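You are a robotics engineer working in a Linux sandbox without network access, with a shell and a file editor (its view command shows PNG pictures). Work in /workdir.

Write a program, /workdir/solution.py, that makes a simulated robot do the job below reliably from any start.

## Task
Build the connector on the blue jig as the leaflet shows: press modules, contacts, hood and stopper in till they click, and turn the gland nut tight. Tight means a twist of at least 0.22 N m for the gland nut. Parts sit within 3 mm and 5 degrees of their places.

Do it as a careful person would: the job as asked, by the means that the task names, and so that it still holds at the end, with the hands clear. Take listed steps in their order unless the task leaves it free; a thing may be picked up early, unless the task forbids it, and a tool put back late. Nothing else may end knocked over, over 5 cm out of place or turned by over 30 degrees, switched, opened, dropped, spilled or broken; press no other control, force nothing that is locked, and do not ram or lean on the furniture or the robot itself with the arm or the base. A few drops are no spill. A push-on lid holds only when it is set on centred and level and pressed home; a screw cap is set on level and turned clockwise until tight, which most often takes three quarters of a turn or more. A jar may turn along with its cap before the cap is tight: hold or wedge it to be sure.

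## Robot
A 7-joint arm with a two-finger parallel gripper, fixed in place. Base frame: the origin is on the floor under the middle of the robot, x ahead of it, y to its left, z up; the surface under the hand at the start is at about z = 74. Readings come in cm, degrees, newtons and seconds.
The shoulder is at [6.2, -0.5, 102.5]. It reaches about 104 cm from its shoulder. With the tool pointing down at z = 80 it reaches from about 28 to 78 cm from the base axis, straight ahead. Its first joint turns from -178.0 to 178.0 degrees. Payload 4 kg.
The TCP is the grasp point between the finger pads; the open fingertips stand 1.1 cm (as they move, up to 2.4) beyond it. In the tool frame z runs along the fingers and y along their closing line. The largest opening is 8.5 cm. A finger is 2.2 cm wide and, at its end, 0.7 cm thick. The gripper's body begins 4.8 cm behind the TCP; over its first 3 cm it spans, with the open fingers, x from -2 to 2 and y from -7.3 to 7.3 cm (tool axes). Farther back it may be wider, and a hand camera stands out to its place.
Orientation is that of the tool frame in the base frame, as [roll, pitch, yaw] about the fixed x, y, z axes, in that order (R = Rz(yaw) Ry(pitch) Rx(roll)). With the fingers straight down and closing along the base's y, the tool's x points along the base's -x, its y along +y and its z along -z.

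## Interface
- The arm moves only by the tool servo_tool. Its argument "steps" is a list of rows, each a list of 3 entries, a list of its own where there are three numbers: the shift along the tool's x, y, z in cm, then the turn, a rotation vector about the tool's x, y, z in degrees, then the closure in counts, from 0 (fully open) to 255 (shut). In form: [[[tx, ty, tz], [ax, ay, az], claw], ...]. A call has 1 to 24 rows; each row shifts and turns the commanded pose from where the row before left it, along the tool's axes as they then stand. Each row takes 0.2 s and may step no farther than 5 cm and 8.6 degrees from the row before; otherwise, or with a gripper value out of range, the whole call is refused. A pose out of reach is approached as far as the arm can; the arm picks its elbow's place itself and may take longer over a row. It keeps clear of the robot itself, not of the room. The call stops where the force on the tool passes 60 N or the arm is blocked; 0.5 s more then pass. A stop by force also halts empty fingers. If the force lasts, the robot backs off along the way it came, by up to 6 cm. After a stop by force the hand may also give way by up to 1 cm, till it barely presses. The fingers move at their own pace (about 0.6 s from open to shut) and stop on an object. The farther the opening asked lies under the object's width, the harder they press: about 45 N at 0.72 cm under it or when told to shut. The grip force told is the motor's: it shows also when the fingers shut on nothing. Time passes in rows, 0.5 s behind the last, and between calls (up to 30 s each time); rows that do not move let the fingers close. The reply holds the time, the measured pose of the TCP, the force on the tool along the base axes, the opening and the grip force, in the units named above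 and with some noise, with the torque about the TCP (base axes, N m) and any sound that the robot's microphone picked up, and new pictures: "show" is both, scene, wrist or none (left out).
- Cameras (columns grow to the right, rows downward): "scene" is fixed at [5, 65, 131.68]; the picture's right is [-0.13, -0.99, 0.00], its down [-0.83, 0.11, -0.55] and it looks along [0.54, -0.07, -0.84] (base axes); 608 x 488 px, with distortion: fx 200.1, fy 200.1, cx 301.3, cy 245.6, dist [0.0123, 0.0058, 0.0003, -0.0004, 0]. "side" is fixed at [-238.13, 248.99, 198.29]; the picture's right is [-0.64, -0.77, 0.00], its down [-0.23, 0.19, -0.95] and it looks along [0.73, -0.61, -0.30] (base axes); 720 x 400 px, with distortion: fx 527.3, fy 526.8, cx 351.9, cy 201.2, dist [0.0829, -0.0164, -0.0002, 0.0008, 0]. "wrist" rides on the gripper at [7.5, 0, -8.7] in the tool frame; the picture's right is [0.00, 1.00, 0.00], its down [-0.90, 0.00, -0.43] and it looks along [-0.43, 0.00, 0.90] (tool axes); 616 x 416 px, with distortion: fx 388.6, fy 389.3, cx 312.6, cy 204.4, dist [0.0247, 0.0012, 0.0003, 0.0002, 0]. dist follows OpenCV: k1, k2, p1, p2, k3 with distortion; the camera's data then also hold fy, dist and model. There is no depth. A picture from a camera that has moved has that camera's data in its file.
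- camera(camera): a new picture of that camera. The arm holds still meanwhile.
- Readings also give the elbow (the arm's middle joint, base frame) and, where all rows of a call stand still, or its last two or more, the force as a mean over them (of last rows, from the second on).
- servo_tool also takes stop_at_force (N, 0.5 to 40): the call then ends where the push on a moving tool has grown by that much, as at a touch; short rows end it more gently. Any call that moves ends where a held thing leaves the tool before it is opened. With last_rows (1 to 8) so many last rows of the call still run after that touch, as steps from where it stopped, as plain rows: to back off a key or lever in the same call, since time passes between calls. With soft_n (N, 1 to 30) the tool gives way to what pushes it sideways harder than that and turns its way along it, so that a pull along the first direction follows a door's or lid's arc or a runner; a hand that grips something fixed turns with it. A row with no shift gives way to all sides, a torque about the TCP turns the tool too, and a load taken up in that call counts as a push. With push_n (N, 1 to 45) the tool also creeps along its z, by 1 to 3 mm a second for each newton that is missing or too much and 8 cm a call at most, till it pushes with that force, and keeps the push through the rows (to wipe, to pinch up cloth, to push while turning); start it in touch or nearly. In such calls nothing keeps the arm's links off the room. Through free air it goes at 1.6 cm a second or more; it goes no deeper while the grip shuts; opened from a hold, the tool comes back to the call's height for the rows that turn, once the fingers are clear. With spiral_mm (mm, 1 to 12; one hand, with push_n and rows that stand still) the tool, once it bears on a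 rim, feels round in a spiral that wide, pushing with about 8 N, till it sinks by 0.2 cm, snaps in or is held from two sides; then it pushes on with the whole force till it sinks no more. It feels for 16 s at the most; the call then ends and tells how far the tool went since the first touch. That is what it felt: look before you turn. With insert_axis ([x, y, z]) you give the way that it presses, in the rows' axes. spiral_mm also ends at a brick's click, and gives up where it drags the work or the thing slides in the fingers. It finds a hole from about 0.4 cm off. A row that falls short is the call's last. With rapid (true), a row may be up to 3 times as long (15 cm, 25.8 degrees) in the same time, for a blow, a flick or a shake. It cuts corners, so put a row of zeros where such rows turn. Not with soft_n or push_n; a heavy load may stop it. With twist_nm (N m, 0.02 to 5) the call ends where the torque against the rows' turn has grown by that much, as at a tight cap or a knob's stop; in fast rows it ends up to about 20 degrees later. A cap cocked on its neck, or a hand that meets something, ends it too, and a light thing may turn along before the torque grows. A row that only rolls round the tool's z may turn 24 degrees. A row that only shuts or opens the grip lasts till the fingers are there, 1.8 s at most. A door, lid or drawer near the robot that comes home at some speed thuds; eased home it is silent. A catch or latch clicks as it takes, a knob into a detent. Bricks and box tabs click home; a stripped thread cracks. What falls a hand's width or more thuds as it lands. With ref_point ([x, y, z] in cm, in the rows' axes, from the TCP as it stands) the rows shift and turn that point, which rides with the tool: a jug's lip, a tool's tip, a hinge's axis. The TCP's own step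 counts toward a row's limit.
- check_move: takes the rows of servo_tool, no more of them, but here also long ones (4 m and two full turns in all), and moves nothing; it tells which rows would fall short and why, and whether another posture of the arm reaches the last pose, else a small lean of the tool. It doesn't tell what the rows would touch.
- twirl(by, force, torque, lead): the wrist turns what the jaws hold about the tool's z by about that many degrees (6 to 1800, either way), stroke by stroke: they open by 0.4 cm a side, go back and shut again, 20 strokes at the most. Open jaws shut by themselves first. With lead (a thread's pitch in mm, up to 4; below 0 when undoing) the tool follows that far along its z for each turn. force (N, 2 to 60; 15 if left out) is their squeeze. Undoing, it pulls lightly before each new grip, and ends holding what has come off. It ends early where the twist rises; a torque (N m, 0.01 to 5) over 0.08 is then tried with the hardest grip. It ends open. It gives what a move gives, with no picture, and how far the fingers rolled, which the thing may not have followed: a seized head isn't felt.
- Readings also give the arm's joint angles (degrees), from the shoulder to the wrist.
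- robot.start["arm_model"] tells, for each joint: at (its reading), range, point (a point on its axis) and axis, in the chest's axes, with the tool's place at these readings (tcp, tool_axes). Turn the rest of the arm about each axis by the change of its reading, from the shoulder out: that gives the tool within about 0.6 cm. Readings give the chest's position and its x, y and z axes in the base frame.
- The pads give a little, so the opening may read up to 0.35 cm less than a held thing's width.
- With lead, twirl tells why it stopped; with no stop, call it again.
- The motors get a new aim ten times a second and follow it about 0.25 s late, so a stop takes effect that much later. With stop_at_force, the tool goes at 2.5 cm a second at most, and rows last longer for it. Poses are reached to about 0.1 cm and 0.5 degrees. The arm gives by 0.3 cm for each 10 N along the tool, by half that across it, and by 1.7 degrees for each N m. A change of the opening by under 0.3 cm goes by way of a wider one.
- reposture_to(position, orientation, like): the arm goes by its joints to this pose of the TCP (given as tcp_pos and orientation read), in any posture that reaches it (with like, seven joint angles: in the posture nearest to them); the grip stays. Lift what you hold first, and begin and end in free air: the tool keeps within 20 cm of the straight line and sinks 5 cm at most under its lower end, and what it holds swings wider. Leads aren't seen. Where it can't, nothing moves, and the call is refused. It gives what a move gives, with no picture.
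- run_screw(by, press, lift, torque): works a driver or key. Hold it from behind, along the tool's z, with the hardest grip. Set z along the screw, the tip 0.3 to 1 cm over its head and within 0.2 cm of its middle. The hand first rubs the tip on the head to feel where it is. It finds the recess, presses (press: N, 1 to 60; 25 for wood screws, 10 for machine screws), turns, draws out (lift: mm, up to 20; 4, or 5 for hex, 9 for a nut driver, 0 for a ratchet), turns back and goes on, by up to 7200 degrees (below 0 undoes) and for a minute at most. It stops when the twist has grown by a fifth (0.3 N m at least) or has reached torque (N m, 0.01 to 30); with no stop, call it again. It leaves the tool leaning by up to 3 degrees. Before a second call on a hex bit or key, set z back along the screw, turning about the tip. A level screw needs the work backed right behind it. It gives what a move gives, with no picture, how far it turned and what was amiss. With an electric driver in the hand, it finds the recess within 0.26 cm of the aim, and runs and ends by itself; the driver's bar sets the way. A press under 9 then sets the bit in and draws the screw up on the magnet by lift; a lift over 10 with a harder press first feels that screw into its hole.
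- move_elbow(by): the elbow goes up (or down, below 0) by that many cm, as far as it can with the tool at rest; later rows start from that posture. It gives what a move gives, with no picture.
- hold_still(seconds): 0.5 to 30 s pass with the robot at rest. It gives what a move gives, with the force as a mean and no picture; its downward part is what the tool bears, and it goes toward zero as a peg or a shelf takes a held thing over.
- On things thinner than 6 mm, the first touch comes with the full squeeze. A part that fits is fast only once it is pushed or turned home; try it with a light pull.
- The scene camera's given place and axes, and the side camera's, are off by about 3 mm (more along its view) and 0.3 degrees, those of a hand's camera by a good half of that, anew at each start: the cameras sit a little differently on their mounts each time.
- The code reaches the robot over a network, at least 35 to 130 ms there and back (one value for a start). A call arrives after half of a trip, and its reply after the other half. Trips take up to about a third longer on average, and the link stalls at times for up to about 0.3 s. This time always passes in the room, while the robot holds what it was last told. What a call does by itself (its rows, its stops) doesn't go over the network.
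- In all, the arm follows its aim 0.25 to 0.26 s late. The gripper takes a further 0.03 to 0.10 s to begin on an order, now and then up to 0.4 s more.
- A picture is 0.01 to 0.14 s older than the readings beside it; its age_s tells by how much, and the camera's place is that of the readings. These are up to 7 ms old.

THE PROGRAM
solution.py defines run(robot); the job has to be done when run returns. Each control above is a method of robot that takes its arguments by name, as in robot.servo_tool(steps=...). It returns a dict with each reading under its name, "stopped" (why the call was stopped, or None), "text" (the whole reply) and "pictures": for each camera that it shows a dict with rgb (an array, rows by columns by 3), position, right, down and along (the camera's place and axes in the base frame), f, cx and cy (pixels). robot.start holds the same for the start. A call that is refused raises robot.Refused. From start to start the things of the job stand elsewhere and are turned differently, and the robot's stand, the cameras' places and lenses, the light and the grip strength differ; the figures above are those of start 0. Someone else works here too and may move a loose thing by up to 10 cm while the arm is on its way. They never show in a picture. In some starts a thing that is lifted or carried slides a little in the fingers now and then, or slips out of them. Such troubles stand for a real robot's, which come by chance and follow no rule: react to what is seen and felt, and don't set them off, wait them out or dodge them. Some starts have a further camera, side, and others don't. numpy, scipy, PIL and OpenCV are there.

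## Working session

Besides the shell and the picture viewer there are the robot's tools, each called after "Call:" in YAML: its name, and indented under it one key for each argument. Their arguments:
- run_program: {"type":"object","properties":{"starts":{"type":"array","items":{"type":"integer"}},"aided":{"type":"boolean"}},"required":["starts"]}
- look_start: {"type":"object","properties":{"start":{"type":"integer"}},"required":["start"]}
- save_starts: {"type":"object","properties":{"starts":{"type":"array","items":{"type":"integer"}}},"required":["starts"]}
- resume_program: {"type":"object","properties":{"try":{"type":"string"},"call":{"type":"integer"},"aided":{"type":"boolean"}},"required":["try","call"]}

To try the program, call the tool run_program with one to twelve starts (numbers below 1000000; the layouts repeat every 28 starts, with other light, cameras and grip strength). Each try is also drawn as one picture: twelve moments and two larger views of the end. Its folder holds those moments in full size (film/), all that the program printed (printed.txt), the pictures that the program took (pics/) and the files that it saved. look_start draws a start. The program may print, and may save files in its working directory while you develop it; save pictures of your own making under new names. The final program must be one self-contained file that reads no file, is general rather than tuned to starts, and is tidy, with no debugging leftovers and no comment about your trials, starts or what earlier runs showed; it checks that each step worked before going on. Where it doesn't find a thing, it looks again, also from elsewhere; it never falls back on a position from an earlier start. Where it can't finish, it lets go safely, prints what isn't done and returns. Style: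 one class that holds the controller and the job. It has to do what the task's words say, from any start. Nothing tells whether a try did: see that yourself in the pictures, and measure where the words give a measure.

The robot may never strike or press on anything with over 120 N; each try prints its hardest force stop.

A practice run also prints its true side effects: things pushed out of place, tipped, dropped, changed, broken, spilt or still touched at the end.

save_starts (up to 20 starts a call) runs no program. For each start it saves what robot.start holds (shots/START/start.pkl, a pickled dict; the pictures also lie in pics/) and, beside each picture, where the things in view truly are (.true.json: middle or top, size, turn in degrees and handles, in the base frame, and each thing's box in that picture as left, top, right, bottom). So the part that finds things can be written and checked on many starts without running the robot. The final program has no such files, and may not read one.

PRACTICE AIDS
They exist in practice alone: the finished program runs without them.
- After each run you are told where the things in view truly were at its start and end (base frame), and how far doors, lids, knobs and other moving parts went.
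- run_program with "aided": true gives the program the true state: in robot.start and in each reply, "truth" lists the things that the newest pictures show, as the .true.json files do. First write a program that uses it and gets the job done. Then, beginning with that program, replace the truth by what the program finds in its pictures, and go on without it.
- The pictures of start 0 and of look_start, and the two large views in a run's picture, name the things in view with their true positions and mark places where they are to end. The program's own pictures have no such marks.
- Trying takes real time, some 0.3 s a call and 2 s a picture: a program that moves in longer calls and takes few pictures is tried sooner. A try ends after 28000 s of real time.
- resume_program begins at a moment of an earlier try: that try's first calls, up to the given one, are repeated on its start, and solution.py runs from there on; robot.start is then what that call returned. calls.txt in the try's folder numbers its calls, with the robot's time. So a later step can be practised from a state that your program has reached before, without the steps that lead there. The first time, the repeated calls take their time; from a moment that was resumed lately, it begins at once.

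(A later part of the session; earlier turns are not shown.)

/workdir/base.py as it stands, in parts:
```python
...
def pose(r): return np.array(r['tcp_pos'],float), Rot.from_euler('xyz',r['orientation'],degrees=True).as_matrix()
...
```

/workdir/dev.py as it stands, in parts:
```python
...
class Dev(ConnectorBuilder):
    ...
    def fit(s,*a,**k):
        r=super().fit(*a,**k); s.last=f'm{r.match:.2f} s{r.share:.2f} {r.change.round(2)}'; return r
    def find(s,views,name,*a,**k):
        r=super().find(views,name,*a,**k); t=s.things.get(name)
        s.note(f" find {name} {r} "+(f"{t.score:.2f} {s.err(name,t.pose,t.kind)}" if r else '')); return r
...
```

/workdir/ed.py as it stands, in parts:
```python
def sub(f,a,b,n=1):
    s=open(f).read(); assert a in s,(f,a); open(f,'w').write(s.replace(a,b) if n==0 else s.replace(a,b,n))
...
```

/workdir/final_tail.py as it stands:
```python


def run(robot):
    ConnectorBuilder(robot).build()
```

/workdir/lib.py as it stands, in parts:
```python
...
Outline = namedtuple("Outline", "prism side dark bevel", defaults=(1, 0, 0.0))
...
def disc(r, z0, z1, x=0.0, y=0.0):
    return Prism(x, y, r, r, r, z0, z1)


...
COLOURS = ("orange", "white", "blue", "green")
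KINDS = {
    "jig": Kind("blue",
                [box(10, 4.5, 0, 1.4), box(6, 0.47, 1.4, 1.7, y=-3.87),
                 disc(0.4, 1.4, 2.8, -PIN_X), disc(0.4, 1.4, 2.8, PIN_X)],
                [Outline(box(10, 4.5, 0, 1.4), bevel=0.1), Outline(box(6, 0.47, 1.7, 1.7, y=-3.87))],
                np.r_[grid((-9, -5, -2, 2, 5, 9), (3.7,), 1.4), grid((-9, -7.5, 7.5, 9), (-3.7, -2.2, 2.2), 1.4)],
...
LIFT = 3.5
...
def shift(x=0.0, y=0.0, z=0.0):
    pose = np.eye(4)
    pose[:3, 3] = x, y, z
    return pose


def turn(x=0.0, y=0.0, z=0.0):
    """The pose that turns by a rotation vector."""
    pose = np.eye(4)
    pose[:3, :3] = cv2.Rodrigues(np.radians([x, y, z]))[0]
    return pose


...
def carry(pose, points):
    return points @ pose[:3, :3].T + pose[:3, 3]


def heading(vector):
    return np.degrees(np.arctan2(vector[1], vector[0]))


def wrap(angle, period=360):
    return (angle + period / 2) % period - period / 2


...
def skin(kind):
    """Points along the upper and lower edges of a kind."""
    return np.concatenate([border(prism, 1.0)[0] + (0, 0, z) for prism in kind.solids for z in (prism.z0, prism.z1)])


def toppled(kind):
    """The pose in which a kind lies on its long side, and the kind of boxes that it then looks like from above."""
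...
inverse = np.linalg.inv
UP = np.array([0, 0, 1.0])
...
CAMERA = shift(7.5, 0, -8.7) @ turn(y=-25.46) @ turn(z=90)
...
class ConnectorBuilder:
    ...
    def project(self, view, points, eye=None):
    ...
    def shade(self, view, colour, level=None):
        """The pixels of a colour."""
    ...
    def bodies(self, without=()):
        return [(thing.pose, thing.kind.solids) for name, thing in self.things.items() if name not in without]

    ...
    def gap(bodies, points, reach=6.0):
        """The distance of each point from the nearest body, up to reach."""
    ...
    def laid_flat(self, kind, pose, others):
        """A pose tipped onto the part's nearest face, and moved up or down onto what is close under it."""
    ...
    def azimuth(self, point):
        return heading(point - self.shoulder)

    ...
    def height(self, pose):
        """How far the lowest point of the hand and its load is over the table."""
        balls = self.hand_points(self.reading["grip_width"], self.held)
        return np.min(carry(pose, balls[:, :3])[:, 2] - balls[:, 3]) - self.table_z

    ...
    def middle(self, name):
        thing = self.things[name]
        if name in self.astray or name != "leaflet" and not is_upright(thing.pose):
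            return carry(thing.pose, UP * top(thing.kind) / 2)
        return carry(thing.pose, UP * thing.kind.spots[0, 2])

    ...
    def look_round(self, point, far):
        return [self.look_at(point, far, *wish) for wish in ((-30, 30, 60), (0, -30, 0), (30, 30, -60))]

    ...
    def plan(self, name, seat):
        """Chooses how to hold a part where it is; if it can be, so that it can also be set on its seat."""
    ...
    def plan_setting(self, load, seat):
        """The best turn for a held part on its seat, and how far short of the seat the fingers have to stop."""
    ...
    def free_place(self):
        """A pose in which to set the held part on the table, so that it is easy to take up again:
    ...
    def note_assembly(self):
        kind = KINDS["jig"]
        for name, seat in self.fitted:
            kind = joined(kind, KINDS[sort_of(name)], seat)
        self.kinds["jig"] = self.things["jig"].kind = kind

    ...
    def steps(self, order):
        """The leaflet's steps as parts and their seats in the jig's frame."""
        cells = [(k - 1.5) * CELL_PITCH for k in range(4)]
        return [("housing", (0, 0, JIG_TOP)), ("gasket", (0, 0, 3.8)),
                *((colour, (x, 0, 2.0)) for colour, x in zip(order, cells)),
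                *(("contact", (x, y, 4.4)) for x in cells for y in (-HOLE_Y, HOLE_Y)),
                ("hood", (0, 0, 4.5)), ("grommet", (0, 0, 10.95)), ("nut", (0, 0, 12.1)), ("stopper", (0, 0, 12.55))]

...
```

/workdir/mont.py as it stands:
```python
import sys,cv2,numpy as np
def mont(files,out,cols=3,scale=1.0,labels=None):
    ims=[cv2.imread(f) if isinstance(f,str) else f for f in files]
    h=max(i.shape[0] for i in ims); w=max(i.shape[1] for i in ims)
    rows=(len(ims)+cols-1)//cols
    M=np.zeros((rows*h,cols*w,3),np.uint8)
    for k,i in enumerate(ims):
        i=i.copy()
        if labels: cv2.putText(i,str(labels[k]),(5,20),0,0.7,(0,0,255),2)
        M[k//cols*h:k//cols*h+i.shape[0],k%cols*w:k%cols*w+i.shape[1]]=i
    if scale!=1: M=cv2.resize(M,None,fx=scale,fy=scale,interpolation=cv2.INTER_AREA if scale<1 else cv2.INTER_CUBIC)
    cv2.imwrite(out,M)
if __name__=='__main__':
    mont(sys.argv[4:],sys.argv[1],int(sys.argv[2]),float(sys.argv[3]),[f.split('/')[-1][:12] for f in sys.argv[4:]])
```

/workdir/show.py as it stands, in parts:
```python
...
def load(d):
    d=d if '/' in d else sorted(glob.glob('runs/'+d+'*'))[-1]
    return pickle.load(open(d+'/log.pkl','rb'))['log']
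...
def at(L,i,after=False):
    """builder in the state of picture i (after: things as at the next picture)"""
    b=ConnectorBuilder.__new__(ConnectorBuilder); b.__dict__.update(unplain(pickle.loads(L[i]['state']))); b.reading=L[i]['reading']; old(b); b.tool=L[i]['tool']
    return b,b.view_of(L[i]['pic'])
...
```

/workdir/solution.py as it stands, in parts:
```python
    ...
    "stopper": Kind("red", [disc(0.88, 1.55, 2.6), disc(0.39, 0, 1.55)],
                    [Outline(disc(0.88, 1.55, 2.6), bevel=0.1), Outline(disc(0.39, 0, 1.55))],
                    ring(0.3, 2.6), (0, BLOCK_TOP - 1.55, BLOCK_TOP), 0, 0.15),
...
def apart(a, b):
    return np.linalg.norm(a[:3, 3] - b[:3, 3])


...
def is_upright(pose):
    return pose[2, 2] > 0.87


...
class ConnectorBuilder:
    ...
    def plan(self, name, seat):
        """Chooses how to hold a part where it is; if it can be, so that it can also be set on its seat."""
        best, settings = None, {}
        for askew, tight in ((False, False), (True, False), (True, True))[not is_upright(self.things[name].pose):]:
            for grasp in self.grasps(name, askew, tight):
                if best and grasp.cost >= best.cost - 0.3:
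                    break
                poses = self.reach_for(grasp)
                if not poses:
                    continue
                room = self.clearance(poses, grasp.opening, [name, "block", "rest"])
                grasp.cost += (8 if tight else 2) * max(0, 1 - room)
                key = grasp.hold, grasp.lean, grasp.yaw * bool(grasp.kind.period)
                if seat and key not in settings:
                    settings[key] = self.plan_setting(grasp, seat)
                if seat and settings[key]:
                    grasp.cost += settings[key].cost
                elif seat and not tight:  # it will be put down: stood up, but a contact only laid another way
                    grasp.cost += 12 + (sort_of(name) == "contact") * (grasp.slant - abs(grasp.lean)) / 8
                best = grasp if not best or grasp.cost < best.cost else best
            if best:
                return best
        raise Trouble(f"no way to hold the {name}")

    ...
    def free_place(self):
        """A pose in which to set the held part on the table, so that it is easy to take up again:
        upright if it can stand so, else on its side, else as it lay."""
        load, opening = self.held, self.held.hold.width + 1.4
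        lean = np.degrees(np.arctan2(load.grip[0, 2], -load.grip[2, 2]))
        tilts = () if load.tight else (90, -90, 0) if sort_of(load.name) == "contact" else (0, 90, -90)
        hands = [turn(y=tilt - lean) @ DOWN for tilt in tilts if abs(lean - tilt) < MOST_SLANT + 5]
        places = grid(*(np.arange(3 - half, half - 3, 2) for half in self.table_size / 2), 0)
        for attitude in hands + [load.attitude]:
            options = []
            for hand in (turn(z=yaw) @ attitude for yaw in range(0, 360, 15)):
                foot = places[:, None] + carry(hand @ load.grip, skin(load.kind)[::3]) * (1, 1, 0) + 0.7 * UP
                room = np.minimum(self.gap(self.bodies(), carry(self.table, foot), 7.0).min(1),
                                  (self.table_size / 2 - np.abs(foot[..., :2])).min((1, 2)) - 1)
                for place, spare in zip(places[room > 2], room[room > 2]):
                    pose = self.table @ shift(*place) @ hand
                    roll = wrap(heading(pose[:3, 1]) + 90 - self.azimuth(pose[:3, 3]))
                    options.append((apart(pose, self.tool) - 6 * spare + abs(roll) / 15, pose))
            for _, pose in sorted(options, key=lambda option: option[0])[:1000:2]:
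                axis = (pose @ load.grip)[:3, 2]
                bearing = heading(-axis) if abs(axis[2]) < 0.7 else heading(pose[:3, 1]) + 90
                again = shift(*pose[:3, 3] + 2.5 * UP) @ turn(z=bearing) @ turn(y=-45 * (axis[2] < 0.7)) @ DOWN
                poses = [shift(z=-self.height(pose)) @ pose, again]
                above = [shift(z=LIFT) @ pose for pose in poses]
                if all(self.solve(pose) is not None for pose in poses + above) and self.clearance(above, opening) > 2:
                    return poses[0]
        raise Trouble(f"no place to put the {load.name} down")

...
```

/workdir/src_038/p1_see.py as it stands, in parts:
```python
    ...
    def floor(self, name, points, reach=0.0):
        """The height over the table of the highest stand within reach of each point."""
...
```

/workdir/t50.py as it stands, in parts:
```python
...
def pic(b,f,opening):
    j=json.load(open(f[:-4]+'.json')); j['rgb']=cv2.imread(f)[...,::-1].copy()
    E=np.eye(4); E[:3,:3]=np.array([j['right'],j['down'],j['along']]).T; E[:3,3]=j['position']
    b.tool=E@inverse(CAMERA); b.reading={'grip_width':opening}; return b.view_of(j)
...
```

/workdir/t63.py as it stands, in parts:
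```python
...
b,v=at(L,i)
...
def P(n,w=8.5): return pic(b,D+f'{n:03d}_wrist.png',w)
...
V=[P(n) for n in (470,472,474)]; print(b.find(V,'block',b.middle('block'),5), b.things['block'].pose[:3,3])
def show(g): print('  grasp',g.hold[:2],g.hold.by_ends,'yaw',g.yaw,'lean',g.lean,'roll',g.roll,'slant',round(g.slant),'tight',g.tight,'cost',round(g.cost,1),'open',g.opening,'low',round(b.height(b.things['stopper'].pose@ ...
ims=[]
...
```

View /workdir/tmp/a.png

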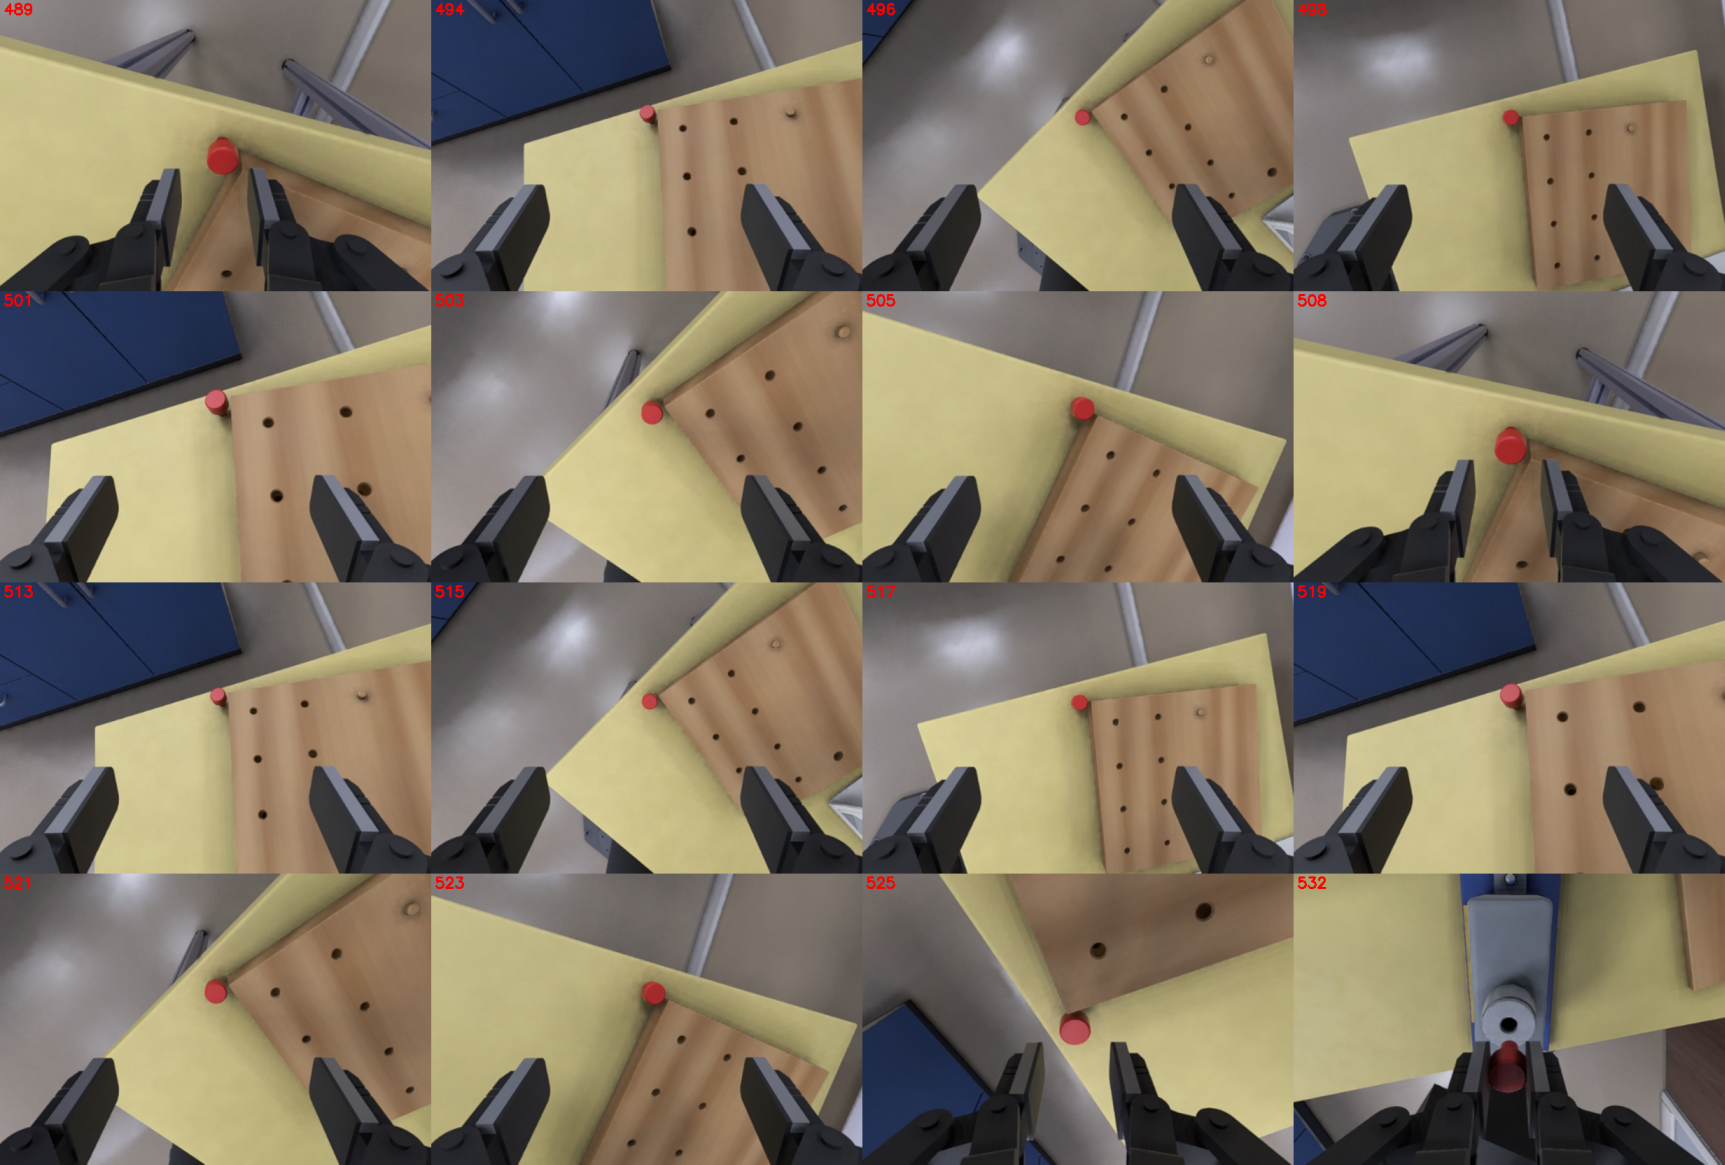

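```bash
cd /workdir && export OMP_NUM_THREADS=1 OPENBLAS_NUM_THREADS=1 && cat > t65.py <<'EOF'
from t50 import *
L=load('runs/035_start71'); b,v=at(L,5); b.mount=CAMERA; b.held=None
D='runs/040_start99/pics/'
for f in sorted(glob.glob(D+'*wrist.png')):
    v=pic(b,f,8.5); q=[b.project(v,np.array(p)) for p in ((4.5,77.3,76),(11,80,75))]
    ins=[0<x[0]<616 and 0<x[1]<416 for x in q]
    if any(ins):
        red=b.shade(v,'red'); n=[int(red[max(0,int(x[1])-14):int(x[1])+14,max(0,int(x[0])-14):int(x[0])+14].sum()) if i else None for x,i in zip(q,ins)]
        print(f[-13:-10],n,end='; ')
EOF
python t65.py; ls runs/040_start99/film
```

```text
004 [87, 0]; 006 [82, 0]; 126 [631, 0]; 191 [None, 0]; 193 [None, 0]; 360 [702, None]; 462 [0, 730]; 465 [0, 545]; 467 [0, 522]; 470 [0, 392]; 472 [0, 377]; 474 [0, 325]; 477 [0, 540]; 479 [0, 538]; 481 [0, 564]; 483 [0, 555]; 488 [0, 372]; 490 [0, 375]; 492 [0, 328]; 494 [0, 448]; 496 [0, 456]; 498 [0, 403]; 501 [0, 557]; 507 [0, 0]; 509 [0, 0]; 511 [0, 0]; 513 [0, 0]; 515 [0, 0]; 517 [0, 0]; 519 [0, 0]; 00_0s.png
01_53s.png
02_103s.png
03_137s.png
04_198s.png
05_249s.png
06_356s.png
07_443s.png
08_627s.png
09_773s.png
10_1025s.png
11_1108s.png
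```

```bash
cd /workdir && export OMP_NUM_THREADS=1 OPENBLAS_NUM_THREADS=1 && python mont.py tmp/a.png 2 0.8 runs/040_start99/pics/360_wrist.png runs/040_start99/pics/380_wrist.png runs/040_start99/film/08_627s.png runs/040_start99/film/09_773s.png; python - <<'EOF'
from t50 import *
L=load('runs/035_start71'); b,v=at(L,12)
for n,t in b.things.items(): print(n,t.pose[:3,3].round(1),end='; ')
EOF
```

```text
leaflet [36.8 43.9 75. ]; jig [28.5 34.4 74. ]; hood [73.8 30.2 74.6]; gasket [55.8 11.5 76.2]; rest [60.8 18.5 74. ]; orange [16.5 65.7 76.7]; white [ 9.2 73.1 76.7]; blue [20.2 62.1 76.7]; green [12.8 69.4 76.7]; block [ 9.2 62.  74. ]; nut [11.  63.8 76.7]; grommet [ 5.5 69.4 76.7]; stopper [ 4.5 77.  74. ]; 
```

View /workdir/tmp/a.png

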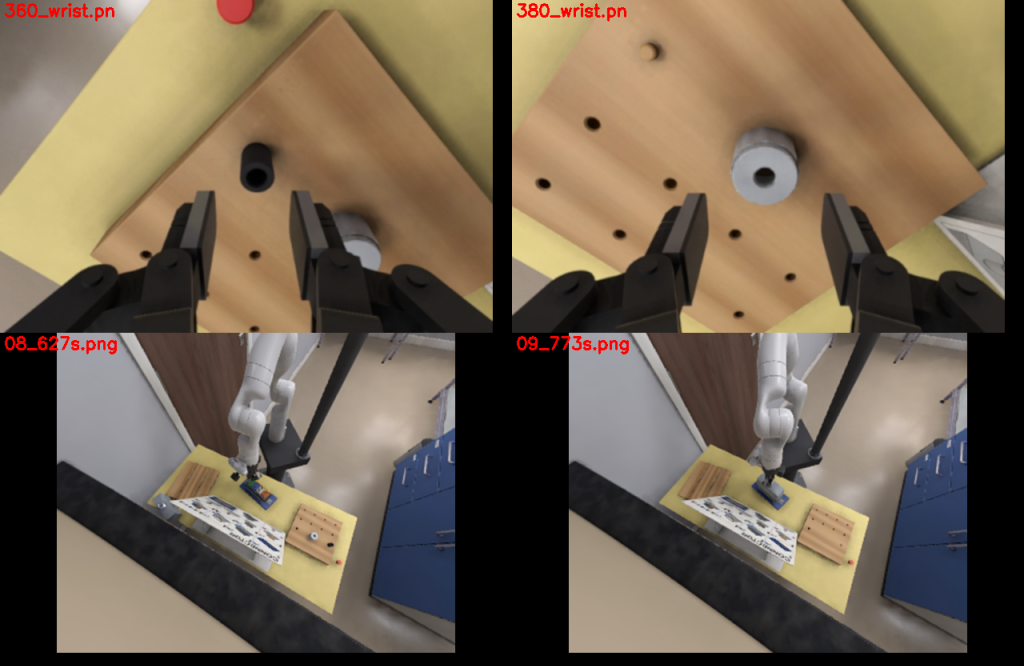

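```bash
cd /workdir && export OMP_NUM_THREADS=1 OPENBLAS_NUM_THREADS=1 && cp -r src src_040 && cat > t66.py <<'EOF'
exec(open('t63.py').read().split('def show')[0])
sets=[]
for ns in ((477,479,481),(494,496,498),(513,515,517)):
    V=[P(n) for n in ns]; b.things['stopper'].pose=shift(11,79,74)
    b.find(V,'stopper',b.middle('stopper'),6,True); sets.append((V,b.things['stopper'].pose,b.bodies(['stopper'])))
K=KINDS['stopper']
def ev(R,z0,z1,r,f,bev):
    k=K._replace(outlines=[Outline(disc(R,z0,z1),bevel=bev),Outline(disc(r,f,z0))])
    return [b.fit(V,[(k,p)],(.3,.3,.3,3,3,3),o,(5,3,2),0.04).match for V,p,o in sets]
x=[0.88,1.55,2.6,0.39,0,0.1]; best=np.mean(ev(*x)); print(x,best)
for it in range(3):
    for i in (0,1,3,4,5):
        for d in (-0.05,-0.02,0.02,0.05):
            y=list(x); y[i]=round(y[i]+d,3); m=np.mean(ev(*y))
            if m>best+0.003: x,best=y,m
    print(x,best)
EOF
python t66.py; sed -n 1,63p dev.py; cat dev_id.py | head -20
```

```text
0.9410569105691057 [-0.10774684  0.2108269  -0.05349653] [0.17237749 0.0118841  0.32928385] [28.48550541 34.67836214 73.91484931]
True [ 9.08187462 62.33158138 73.99820259]
[0.88, 1.55, 2.6, 0.39, 0, 0.1] 0.7575572541196703
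[0.83, 1.48, 2.6, 0.41, 0.02, 0.1] 0.8806525701984916
[0.83, 1.48, 2.6, 0.43, 0.04, 0.1] 0.8907499716077063
[0.83, 1.5, 2.6, 0.43, 0.04, 0.1] 0.8943214874152875


import pickle,time,os,traceback
np.set_printoptions(legacy="1.25",suppress=True)
TN={'connector jig':'jig','connector housing':'housing','housing gasket':'gasket','rubber grommet':'grommet','orange module':'orange','white module':'white','blue module':'blue','green module':'green','connector hood':'hood','gland nut':'nut','gland stopper':'stopper','connector leaflet':'leaflet','connector parts block':'block','connector shell rest':'rest','power contact':'contact'}
class Wrap:
    def __init__(s,robot,d): s.r=robot; s.n=0; s.start=robot.start; s.Refused=robot.Refused; s.d=d; s.truth=[]
    def __getattr__(s,k):
        f=getattr(s.r,k)
        def g(**a):
            s.n+=1; r=f(**a)
            if 'truth' in r and r['truth']: s.truth=r['truth']
            if k!='camera':
                o={x:(np.round(y,2).tolist() if x=='insert_axis' else y) for x,y in a.items() if x not in('steps','like','position','orientation')}
                s.d.note(f"  #{s.n} {k[:5]} {len(a.get('steps',[]))} {o or ''} p{r['tcp_pos']} f{r['force']} tq{r['wrist_torque'][2]} w{r['grip_width']} j3 {r['joint angles'][2]} j7 {r['joint angles'][6]} {(r['stopped'] or '').replace('the force on the tool changed by as much as was asked','TOUCH').split('; the commanded')[0]} {r.get('heard') or ''} {r.get('the tool went since the first touch','')}")
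            return r
        return g
class Dev(ConnectorBuilder):
    def __init__(s,robot,ck=None):
        s.log=[]; s.out=open('trace.txt','w'); s.tag=''; w=Wrap(robot,s)
        if ck:
            s.__dict__.update(ck['state']); s.robot=w; w.n=ck['n']; s.take(robot.start)
        else: super().__init__(w)
    def note(s,t): s.out.write(t+'\n'); s.out.flush()
    def state(s): return {k:v for k,v in s.__dict__.items() if k not in('robot','log','out','reading','check_hold')}
    def check(s,label):
        s.note(f'== CK {label} call {s.robot.n} t={s.reading["time"]} cpu={time.process_time():.0f}')
    def view_of(s,picture):
        import sys
        f=sys._getframe(2); tag=s.tag+' '+f.f_code.co_name+'<'+f.f_back.f_code.co_name
        s.log.append(dict(pic=picture,tool=s.tool,reading={k:v for k,v in s.reading.items() if k not in('pictures','truth')},tag=tag,state=pickle.dumps(plain(s.state())),truth=s.robot.truth))
        s.note(f' pic {len(s.log)-1} {tag}')
        return super().view_of(picture)
    def err(s,name,pose,kind):
        c=carry(pose,np.array([0,0,top(KINDS[sort_of(name)])/2])); T=[t for t in s.robot.truth if TN.get(t['name'])==sort_of(name)]
        if not T or name=='leaflet': return str(c.round(2))
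        t=min(T,key=lambda t:np.linalg.norm(c-t['centre'])); return f"{c.round(2)} err {(c-t['centre']).round(2)} yaw {wrap(heading(pose[:3,0])-t['yaw'],kind.period or 1e-9):.1f} tilt {np.degrees(np.arccos(min(1,pose[2,2]))):.1f}/{t['tilt']}"
    def fit(s,*a,**k):
        r=super().fit(*a,**k); s.last=f'm{r.match:.2f} s{r.share:.2f} {r.change.round(2)}'; return r
    def find(s,views,name,*a,**k):
        r=super().find(views,name,*a,**k); t=s.things.get(name)
        s.note(f" find {name} {r} "+(f"{t.score:.2f} {s.err(name,t.pose,t.kind)}" if r else '')); return r
    def track(s,name,*a,**k):
        r=super().track(name,*a,**k); t=s.things[name]; s.note(f" track {name} {r} {s.last} {s.err(name,t.pose,t.kind)}"); return r
    def check_hold(s,*a,**k):
        v=super().check_hold(*a,**k); h=s.held; d=inverse(h.taken)@h.grip; s.note(f" hold {s.last} moved {(h.grip-h.taken)[:3,3].round(2)} {turn_of(h.grip@inverse(h.taken))[1]:.1f} {s.err(h.name,s.tool@h.grip,h.kind)}"); return v
    def plan(s,*a,**k):
        t=time.process_time(); p=super().plan(*a,**k); s.note(f" plan {p.name} {p.hold[:2]} yaw {p.yaw} lean {p.lean} roll {p.roll} tight {p.tight:d} slant {np.degrees(np.arccos(-(s.things[p.name].pose@p.approach)[2,2]-1e-9)):.0f} cost {p.cost:.2f} cpu {time.process_time()-t:.0f}"); return p
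    def put_down(s):
        n=s.held.name; super().put_down(); t=s.things[n]; s.note(f" put down {n} {s.err(n,t.pose,t.kind)}")
    def calibrate(s):
        super().calibrate(); s.note(f" calib {s.last} mount {s.mount[:3,3].round(2)} {turn_of(inverse(CAMERA)@s.mount).round(2)} z {s.table_z:.2f} {s.err('jig',s.things['jig'].pose,KINDS['jig'])}")
    def insert(s,*a,**k):
        n=s.held.name; super().insert(*a,**k); s.note(f" inserted left {s.things[n].pose[2,3]-s.table_z-a[0][2]:.2f} clicked {s.clicked}")
    def lies_on(s,name,*a):
        r=super().lies_on(name,*a); t=s.things[name]; s.note(f" lies_on {r} {s.last} {s.err(name,t.pose,t.kind)}"); return r
    def back_off(s,put_down):
        import sys; s.note(f" TROUBLE {sys.exc_info()[1]}"); super().back_off(put_down)
    def do_step(s,sort,seat):
        s.tag=sort; s.check(sort); super().do_step(sort,seat)
    def press(s,*a,**k):
        r=super().press(*a,**k); s.note(f' pressed left {r:.2f} clicked {s.clicked}'); return r
    def save(s): pickle.dump(dict(log=s.log,truth=[],start={k:v for k,v in s.robot.start.items() if k!='pictures'}),open('log.pkl','wb'))
STARTS={(45.5, 14.9, -6.6, 91.8, 1.8, 73.4, 127.7): 3, (69.8, 22.9, -4.6, 88.0, 1.9, 69.1, 105.2): 23, (40.1, 18.8, -5.0, 93.8, 1.6, 67.4, 134.5): 8, (93.3, 22.7, -1.3, 85.7, 0.5, 71.5, 85.3): 5, (49.4, 29.0, -6.1, 80.0, 3.1, 71.1, 124.2): 17, (93.9, 24.4, -7.6, 86.5, 3.3, 69.3, 78.0): 26, (-34.7, 24.8, -64.3, 90.2, 22.6, 79.3, 148.2): 27, (4.0, 19.3, -34.1, 95.3, 11.5, 68.9, 139.2): 21, (46.6, 15.2, -0.6, 87.5, 0.1, 77.3, 132.7): 9, (-25.0, 26.8, -53.2, 89.7, 22.0, 74.5, 148.8): 2, (81.7, 25.5, -1.5, 84.8, 0.7, 69.7, 96.7): 11, (-16.0, 21.1, -48.6, 98.7, 17.0, 67.8, 142.8): 25, (-31.6, 25.9, -71.1, 83.2, 24.4, 88.0, 141.5): 13, (-33.3, 23.3, -65.3, 83.9, 21.1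, 86.2, 148.4): 6, (-46.8, 40.2, -93.1, 85.7, 40.3, 95.3, 137.2): 14, (-8.3, 14.9, -44.7, 87.9, 10.5, 81.6, 143.0): 19, (-27.0, 21.9, -61.6, 83.3, 19.2, 86.0, 145.9): 29, (-36.3, 24.6, -63.9, 90.2, 22.4, 79.2, 150.2): 24, (19.0, 21.2, -20.3, 74.1, 7.2, 85.9, 141.5): 7, (17.9, 26.7, -22.3, 67.6, 9.8, 87.5, 141.5): 0, (128.4, -50.5, 75.2, 93.7, 49.1, 99.0, 129.3): 22, (2.4, 15.8, -32.6, 85.0, 8.5, 81.7, 144.7): 20, (22.0, 27.0, -16.3, 75.4, 7.5, 78.6, 142.0): 10, (85.2, 22.5, -3.1, 88.8, 1.3, 68.7, 91.4): 18, (-20.9, 23.3, -63.7, 83.8, 20.8, 85.7, 137.6): 15, (2.3, 15.6, -32.1, 84.6, 8.3, 82.2, 145.4): 12, (45.4, 14.6, -2.9, 82.7, 0.7, 82.7, 131.7): 16, (35.9, 15.2, -8.0, 82.4, 2.1, 82.5, 136.0): 4, (80.6, 19.1, 0.3, 89.9, -0.1, 70.9, 99.7): 1, (91.4, 8.6, -1.0, 89.4, 0.1, 82.0, 87.6): 28}
def start_no(robot): return min(STARTS.items(),key=lambda kv:np.abs(np.subtract(kv[0],robot.start['joint angles'])).sum())[1]
```

```bash
cd /workdir && export OMP_NUM_THREADS=1 OPENBLAS_NUM_THREADS=1 && cmp solution.py final_v2.py && diff -rq src src_040; cat ed.py; cat > t67.py <<'EOF'
from show import *
K=KINDS['stopper']
def kind(R,z0,r,f): return K._replace(outlines=[Outline(disc(R,z0,2.6),bevel=0.1),Outline(disc(r,f,z0))])
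Ks=[K,kind(0.85,1.5,0.42,0.04),kind(0.83,1.5,0.43,0.04)]
up=[];ly=[]
for d in sorted(glob.glob('runs/03[4-9]_*')):
    if not os.path.exists(d+'/log.pkl'): continue
    L=load(d)
    for i,l in enumerate(L[:-1]):
        if l['tag'].startswith('stopper') and 'hover<pick' in l['tag']:
            b,v=at(L,i); t=b.things['stopper']
            m=[b.fit([v],[(k,t.pose)],(.4,.4,0,0,0,0 if is_upright(t.pose) else 3),b.bodies(['stopper']),(14,9,5,3,2),frame=shift(*t.pose[:3,3])).match for k in Ks]
            (up if is_upright(t.pose) else ly).append(m)
for n,M in (('up',up),('ly',ly)):
    M=np.array(M); M=M[M[:,0]>0.3]; print(n,len(M),M.mean(0).round(3),np.sort(M,0)[:4].round(2).T.tolist())
EOF
timeout 500 python t67.py
```

```text
def sub(f,a,b,n=1):
    s=open(f).read(); assert a in s,(f,a); open(f,'w').write(s.replace(a,b) if n==0 else s.replace(a,b,n))
def swap(f,a,b,new):
    s=open(f).read(); i=s.index(a); j=s.index(b,i+1) if b else len(s); open(f,'w').write(s[:i]+new+s[j:])
H,S,M,J=['src/'+x for x in ('p0_head.py','p1_see.py','p2_move.py','p3_job.py')]
up 29 [0.964 0.941 0.823] [[0.63, 0.91, 0.95, 0.95], [0.67, 0.75, 0.84, 0.84], [0.61, 0.65, 0.67, 0.68]]
ly 13 [0.87  0.915 0.883] [[0.58, 0.83, 0.83, 0.85], [0.5, 0.79, 0.9, 0.91], [0.51, 0.56, 0.78, 0.9]]
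```

```bash
cd /workdir && export OMP_NUM_THREADS=1 OPENBLAS_NUM_THREADS=1 && python - <<'EOF'
exec(open('ed.py').read())
sub(H,"[Outline(disc(0.88, 1.55, 2.6), bevel=0.1), Outline(disc(0.39, 0, 1.55))]","[Outline(disc(0.87, 1.5, 2.6), bevel=0.1), Outline(disc(0.42, 0.04, 1.5))]")
sub(J,"""                    options.append((apart(pose, self.tool) - 6 * spare + abs(roll) / 15, pose))
            for _, pose in sorted(options, key=lambda option: option[0])[:1000:2]:
""","""                    strain = max(abs(np.linalg.norm((pose[:3, 3] - self.shoulder)[:2]) - 52) - 12, 0)
                    options.append((apart(pose, self.tool) - 6 * spare + abs(roll) / 15 + 3 * strain, pose))
            options.sort(key=lambda option: option[0])
            for _, pose in options[:600:2] + options[600::len(options) // 300 + 1]:
""")
sub(J,"""        best, settings = None, {}
""","""        best, settings = None, {}
        under = ["block", "rest"] if self.floor(name, self.middle(name)) else []
""")
sub(J,"""[name, "block", "rest"])
                grasp.cost += (8 if tight else 2) * max(0, 1 - room)""","""[name, *under])
                grasp.cost += (8 if tight else 2) * max(0, 1 - room)""")
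EOF
./build.sh final_tail.py; cp final_v2.py solution.py; python t62.py 2>&1 | tail -12; sed -n 76,98p src/p1_see.py
```

```text
  plan [11.2 79.7 76.7] [-0.18  0.39 -0.9 ] [ 0.94  0.32 -0.05]
  track True [12.16 80.83 74.49]
(513, 515, 517) True 0.67 [14.99 82.74 74.45] [-0.75  0.66  0.04]
  grasp (1.8, 0.85) False yaw 0 lean 126 roll -10 slant 39 tight False cost 34.3 open 3.2 low 0.04
  actual tool [15.8 80.7 80.1] [-0.31  0.44 -0.84] [0.79 0.61 0.02]
  plan [14.5 82.6 76.7] [-0.35  0.53 -0.78] [0.73 0.67 0.13]
  track True [14.88 82.79 74.45]
[[-0.7   0.5  -0.51 22.46]
 [ 0.4   0.87  0.29 50.4 ]
 [ 0.59  0.   -0.81 77.12]
 [ 0.    0.    0.    1.  ]]
1.6101195812225342
    def bodies(self, without=()):
        return [(thing.pose, thing.kind.solids) for name, thing in self.things.items() if name not in without]

    @staticmethod
    def gap(bodies, points, reach=6.0):
        """The distance of each point from the nearest body, up to reach."""
        least = np.full(points.shape[:-1], reach)
        flat = points.reshape(-1, 3)
        for pose, prisms in bodies:
            local = carry(inverse(pose), flat)
            low, high = local.min(0) - reach, local.max(0) + reach
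            for p in prisms:
                if (p.x + p.a > low[0] and p.x - p.a < high[0] and p.y + p.b > low[1] and p.y - p.b < high[1]
                        and p.z1 > low[2] and p.z0 < high[2]):
                    least = np.minimum(least, distance(p, local).reshape(least.shape))
        return least

    def in_sight(self, view, points, bodies, mask):
        rays = unit(self.eye(view)[:3, 3] - points)
        steps = np.r_[0.12, np.arange(0.3, 4, 0.3), np.arange(4, 10, 0.6), 11, 13, 16, 20]
        steps = steps[steps < np.linalg.norm(self.eye(view)[:3, 3] - points, axis=1).min()]
        hidden = self.gap(bodies, points[:, None] + steps[:, None] * rays[:, None], 0.1).min(1) < -0.04
        return ~hidden & self.lookup(mask, self.project(view, points))
```

```bash
cd /workdir && export OMP_NUM_THREADS=1 OPENBLAS_NUM_THREADS=1 && cat > t68.py <<'EOF'
from show import *
R={}
for d in sorted(glob.glob('runs/0[23][0-9]_*'),reverse=True):
    n=int(d.split('start')[1])%28
    if n in R or not os.path.exists(d+'/log.pkl'): continue
    try:
        L=load(d); i=[k for k,l in enumerate(L) if l['tag'].startswith('housing')][0]; b,v=at(L,i)
        p=b.things['stopper'].pose[:3,3]
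    except Exception as e: continue
    loc=carry(inverse(b.table),p)
    R[n]=(d,i); print(n,d[5:],p.round(0),'r',np.linalg.norm((p-b.shoulder)[:2]).round(0),'sh',b.shoulder[2].round(0),'az',b.azimuth(p).round(0),'edge',(b.table_size/2-np.abs(loc[:2])).round(0),'gap',b.gap(b.bodies(['stopper']),p[None]+UP,20).round(1))
pickle.dump(R,open('tmp/layouts.pkl','wb'))
EOF
python t68.py | sort -n
```

```text
0 034_start56 [ 4. 71. 74.] r 71.0 sh 90.0 az 92.0 edge [20.  3.] gap [3.7]
1 034_start57 [ 8. 66. 74.] r 66.0 sh 90.0 az 89.0 edge [20.  4.] gap [3.4]
2 034_start58 [11. 41. 74.] r 42.0 sh 90.0 az 83.0 edge [ 5. 19.] gap [10.9]
3 039_start3 [ 8. 55. 74.] r 55.0 sh 90.0 az 88.0 edge [2. 7.] gap [6.8]
5 037_start61 [16. 83. 74.] r 84.0 sh 90.0 az 83.0 edge [13.  2.] gap [4.9]
6 037_start6 [39. 58. 74.] r 67.0 sh 90.0 az 61.0 edge [14. 26.] gap [2.9]
7 039_start7 [63. 37. 74.] r 68.0 sh 90.0 az 33.0 edge [15. 23.] gap [2.4]
8 039_start8 [28. 38. 74.] r 44.0 sh 90.0 az 60.0 edge [ 9. 38.] gap [10.4]
9 039_start9 [17. 37. 74.] r 39.0 sh 90.0 az 73.0 edge [ 1. 31.] gap [11.2]
10 036_start10 [43. 10. 74.] r 39.0 sh 90.0 az 16.0 edge [16. 45.] gap [7.7]
11 037_start11 [20. 38. 74.] r 41.0 sh 90.0 az 69.0 edge [ 9. 42.] gap [3.5]
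12 039_start12 [33. 51. 74.] r 58.0 sh 90.0 az 63.0 edge [22. 42.] gap [2.9]
13 035_start69 [29. 74. 74.] r 78.0 sh 90.0 az 73.0 edge [10. 13.] gap [6.6]
14 034_start70 [51. 49. 74.] r 67.0 sh 90.0 az 47.0 edge [22.  2.] gap [3.7]
15 037_start15 [ 5. 77. 74.] r 77.0 sh 90.0 az 91.0 edge [20.  4.] gap [3.3]
16 034_start72 [24. 36. 74.] r 40.0 sh 90.0 az 64.0 edge [15. 36.] gap [10.7]
17 037_start17 [ 5. 65. 74.] r 65.0 sh 90.0 az 91.0 edge [22.  3.] gap [2.7]
18 035_start74 [38. 66. 74.] r 73.0 sh 90.0 az 64.0 edge [ 9. 21.] gap [4.]
19 035_start75 [62. 50. 74.] r 75.0 sh 90.0 az 41.0 edge [10.  5.] gap [6.5]
20 034_start76 [22. 48. 74.] r 51.0 sh 90.0 az 72.0 edge [22. 37.] gap [2.7]
21 035_start77 [49. 20. 74.] r 48.0 sh 90.0 az 25.0 edge [17. 35.] gap [6.1]
22 032_start50 [29. 40. 74.] r 46.0 sh 90.0 az 59.0 edge [ 2. 20.] gap [7.1]
23 034_start79 [ 5. 66. 74.] r 66.0 sh 90.0 az 91.0 edge [18.  2.] gap [1.2]
24 035_start80 [32. 41. 74.] r 48.0 sh 90.0 az 57.0 edge [5. 4.] gap [4.7]
25 037_start81 [20. 32. 74.] r 35.0 sh 90.0 az 67.0 edge [ 4. 46.] gap [8.]
26 035_start82 [ 3. 64. 74.] r 64.0 sh 90.0 az 93.0 edge [10.  2.] gap [3.7]
27 035_start83 [39. 52. 74.] r 61.0 sh 90.0 az 57.0 edge [22. 31.] gap [3.4]
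```

```bash
cd /workdir && export OMP_NUM_THREADS=1 OPENBLAS_NUM_THREADS=1 && nproc && cat > t69.py <<'EOF'
from show import *
import multiprocessing as mp,time
R=pickle.load(open('tmp/layouts.pkl','rb')); SEAT=(0,0,12.55)
def state(n):
    d,i=R[n]; b,v=at(load(d),i); b.held=None; b.fitted=b.steps(COLOURS)[:-1]
    for k in list(b.things):
        if k not in('jig','leaflet','block','rest','stopper'): del b.things[k]
    b.note_assembly(); b.reading={'grip_width':8.5}; b.travel=lambda p:None; b.snap=lambda:None
    return b
def one(a):
    n,seed=a; b=state(n); rng=np.random.default_rng(seed*100+n); K=KINDS['stopper']; home=b.things['stopper'].pose[:3,3]
    while True:
        ang=rng.uniform(0,6.283); p=home+rng.uniform(3,10)*np.array([np.cos(ang),np.sin(ang),0]); p[2]=b.table_z
        pose=shift(*p)@turn(z=rng.uniform(0,360))@toppled(K)[0]
        if (b.table_size/2-np.abs(carry(inverse(b.table),p)[:2])).min()>1.5 and b.gap(b.bodies(['stopper']),carry(pose,skin(K))).min()>0.3: break
    b.things['stopper'].pose=pose; b.astray={'stopper'}; t0=time.time()
    out=f"{n:2d} {seed} r{np.linalg.norm((p-b.shoulder)[:2]):.0f} gap{b.gap(b.bodies(['stopper']),carry(pose,skin(K))).min():.1f} b{wrap(heading(-pose[:3,2])-b.azimuth(p)):.0f}"
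    try:
        b.look_round(b.middle('stopper'),23)
        for k in range(4):
            g=b.plan('stopper',SEAT); part=b.things['stopper'].pose; goal=part@g.approach; b.reading={'grip_width':g.hold.width}
            out+=f" |{'T' if g.tight else ''}{'E' if g.hold.by_ends else ''} w{g.hold.width} l{g.lean} r{g.roll} s{g.slant:.0f} y{goal[2,1]:.2f} low{b.height(goal):.2f} o{g.opening:.1f}"
            b.tool=shift(z=LIFT)@goal; g.taken=g.grip; g.attitude=shift(*-b.tool[:3,3])@b.tool; b.held=g; del b.things['stopper']
            if b.plan_setting(g,SEAT): out+=' OK'; break
            P=b.free_place(); pose=P@g.grip; b.held=None; b.tool=P
            pose=b.laid_flat(K,pose,b.bodies()); b.things['stopper']=SimpleNamespace(kind=K,pose=pose)
        else: out+=' LOOP'
    except Trouble as e: out+=' FAIL '+str(e)
    return out+f' {time.time()-t0:.0f}s'
if __name__=='__main__':
    ns=[int(x) for x in sys.argv[2:]] or sorted(R)
    with mp.Pool(int(os.environ.get('NP',4))) as P:
        for o in P.imap(one,[(n,s) for n in ns for s in range(int(sys.argv[1]))]): print(o,flush=True)
EOF
NP=$(nproc) timeout 570 python t69.py 6 > tmp/g1.txt; wc -l tmp/g1.txt; grep -c OK tmp/g1.txt; grep -v OK tmp/g1.txt
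```

```text
1
75 tmp/g1.txt
73
 6 1 r65 gap0.4 b71 FAIL no way to hold the stopper 4s
 7 3 r75 gap3.5 b26 FAIL no place to look from 1s
```

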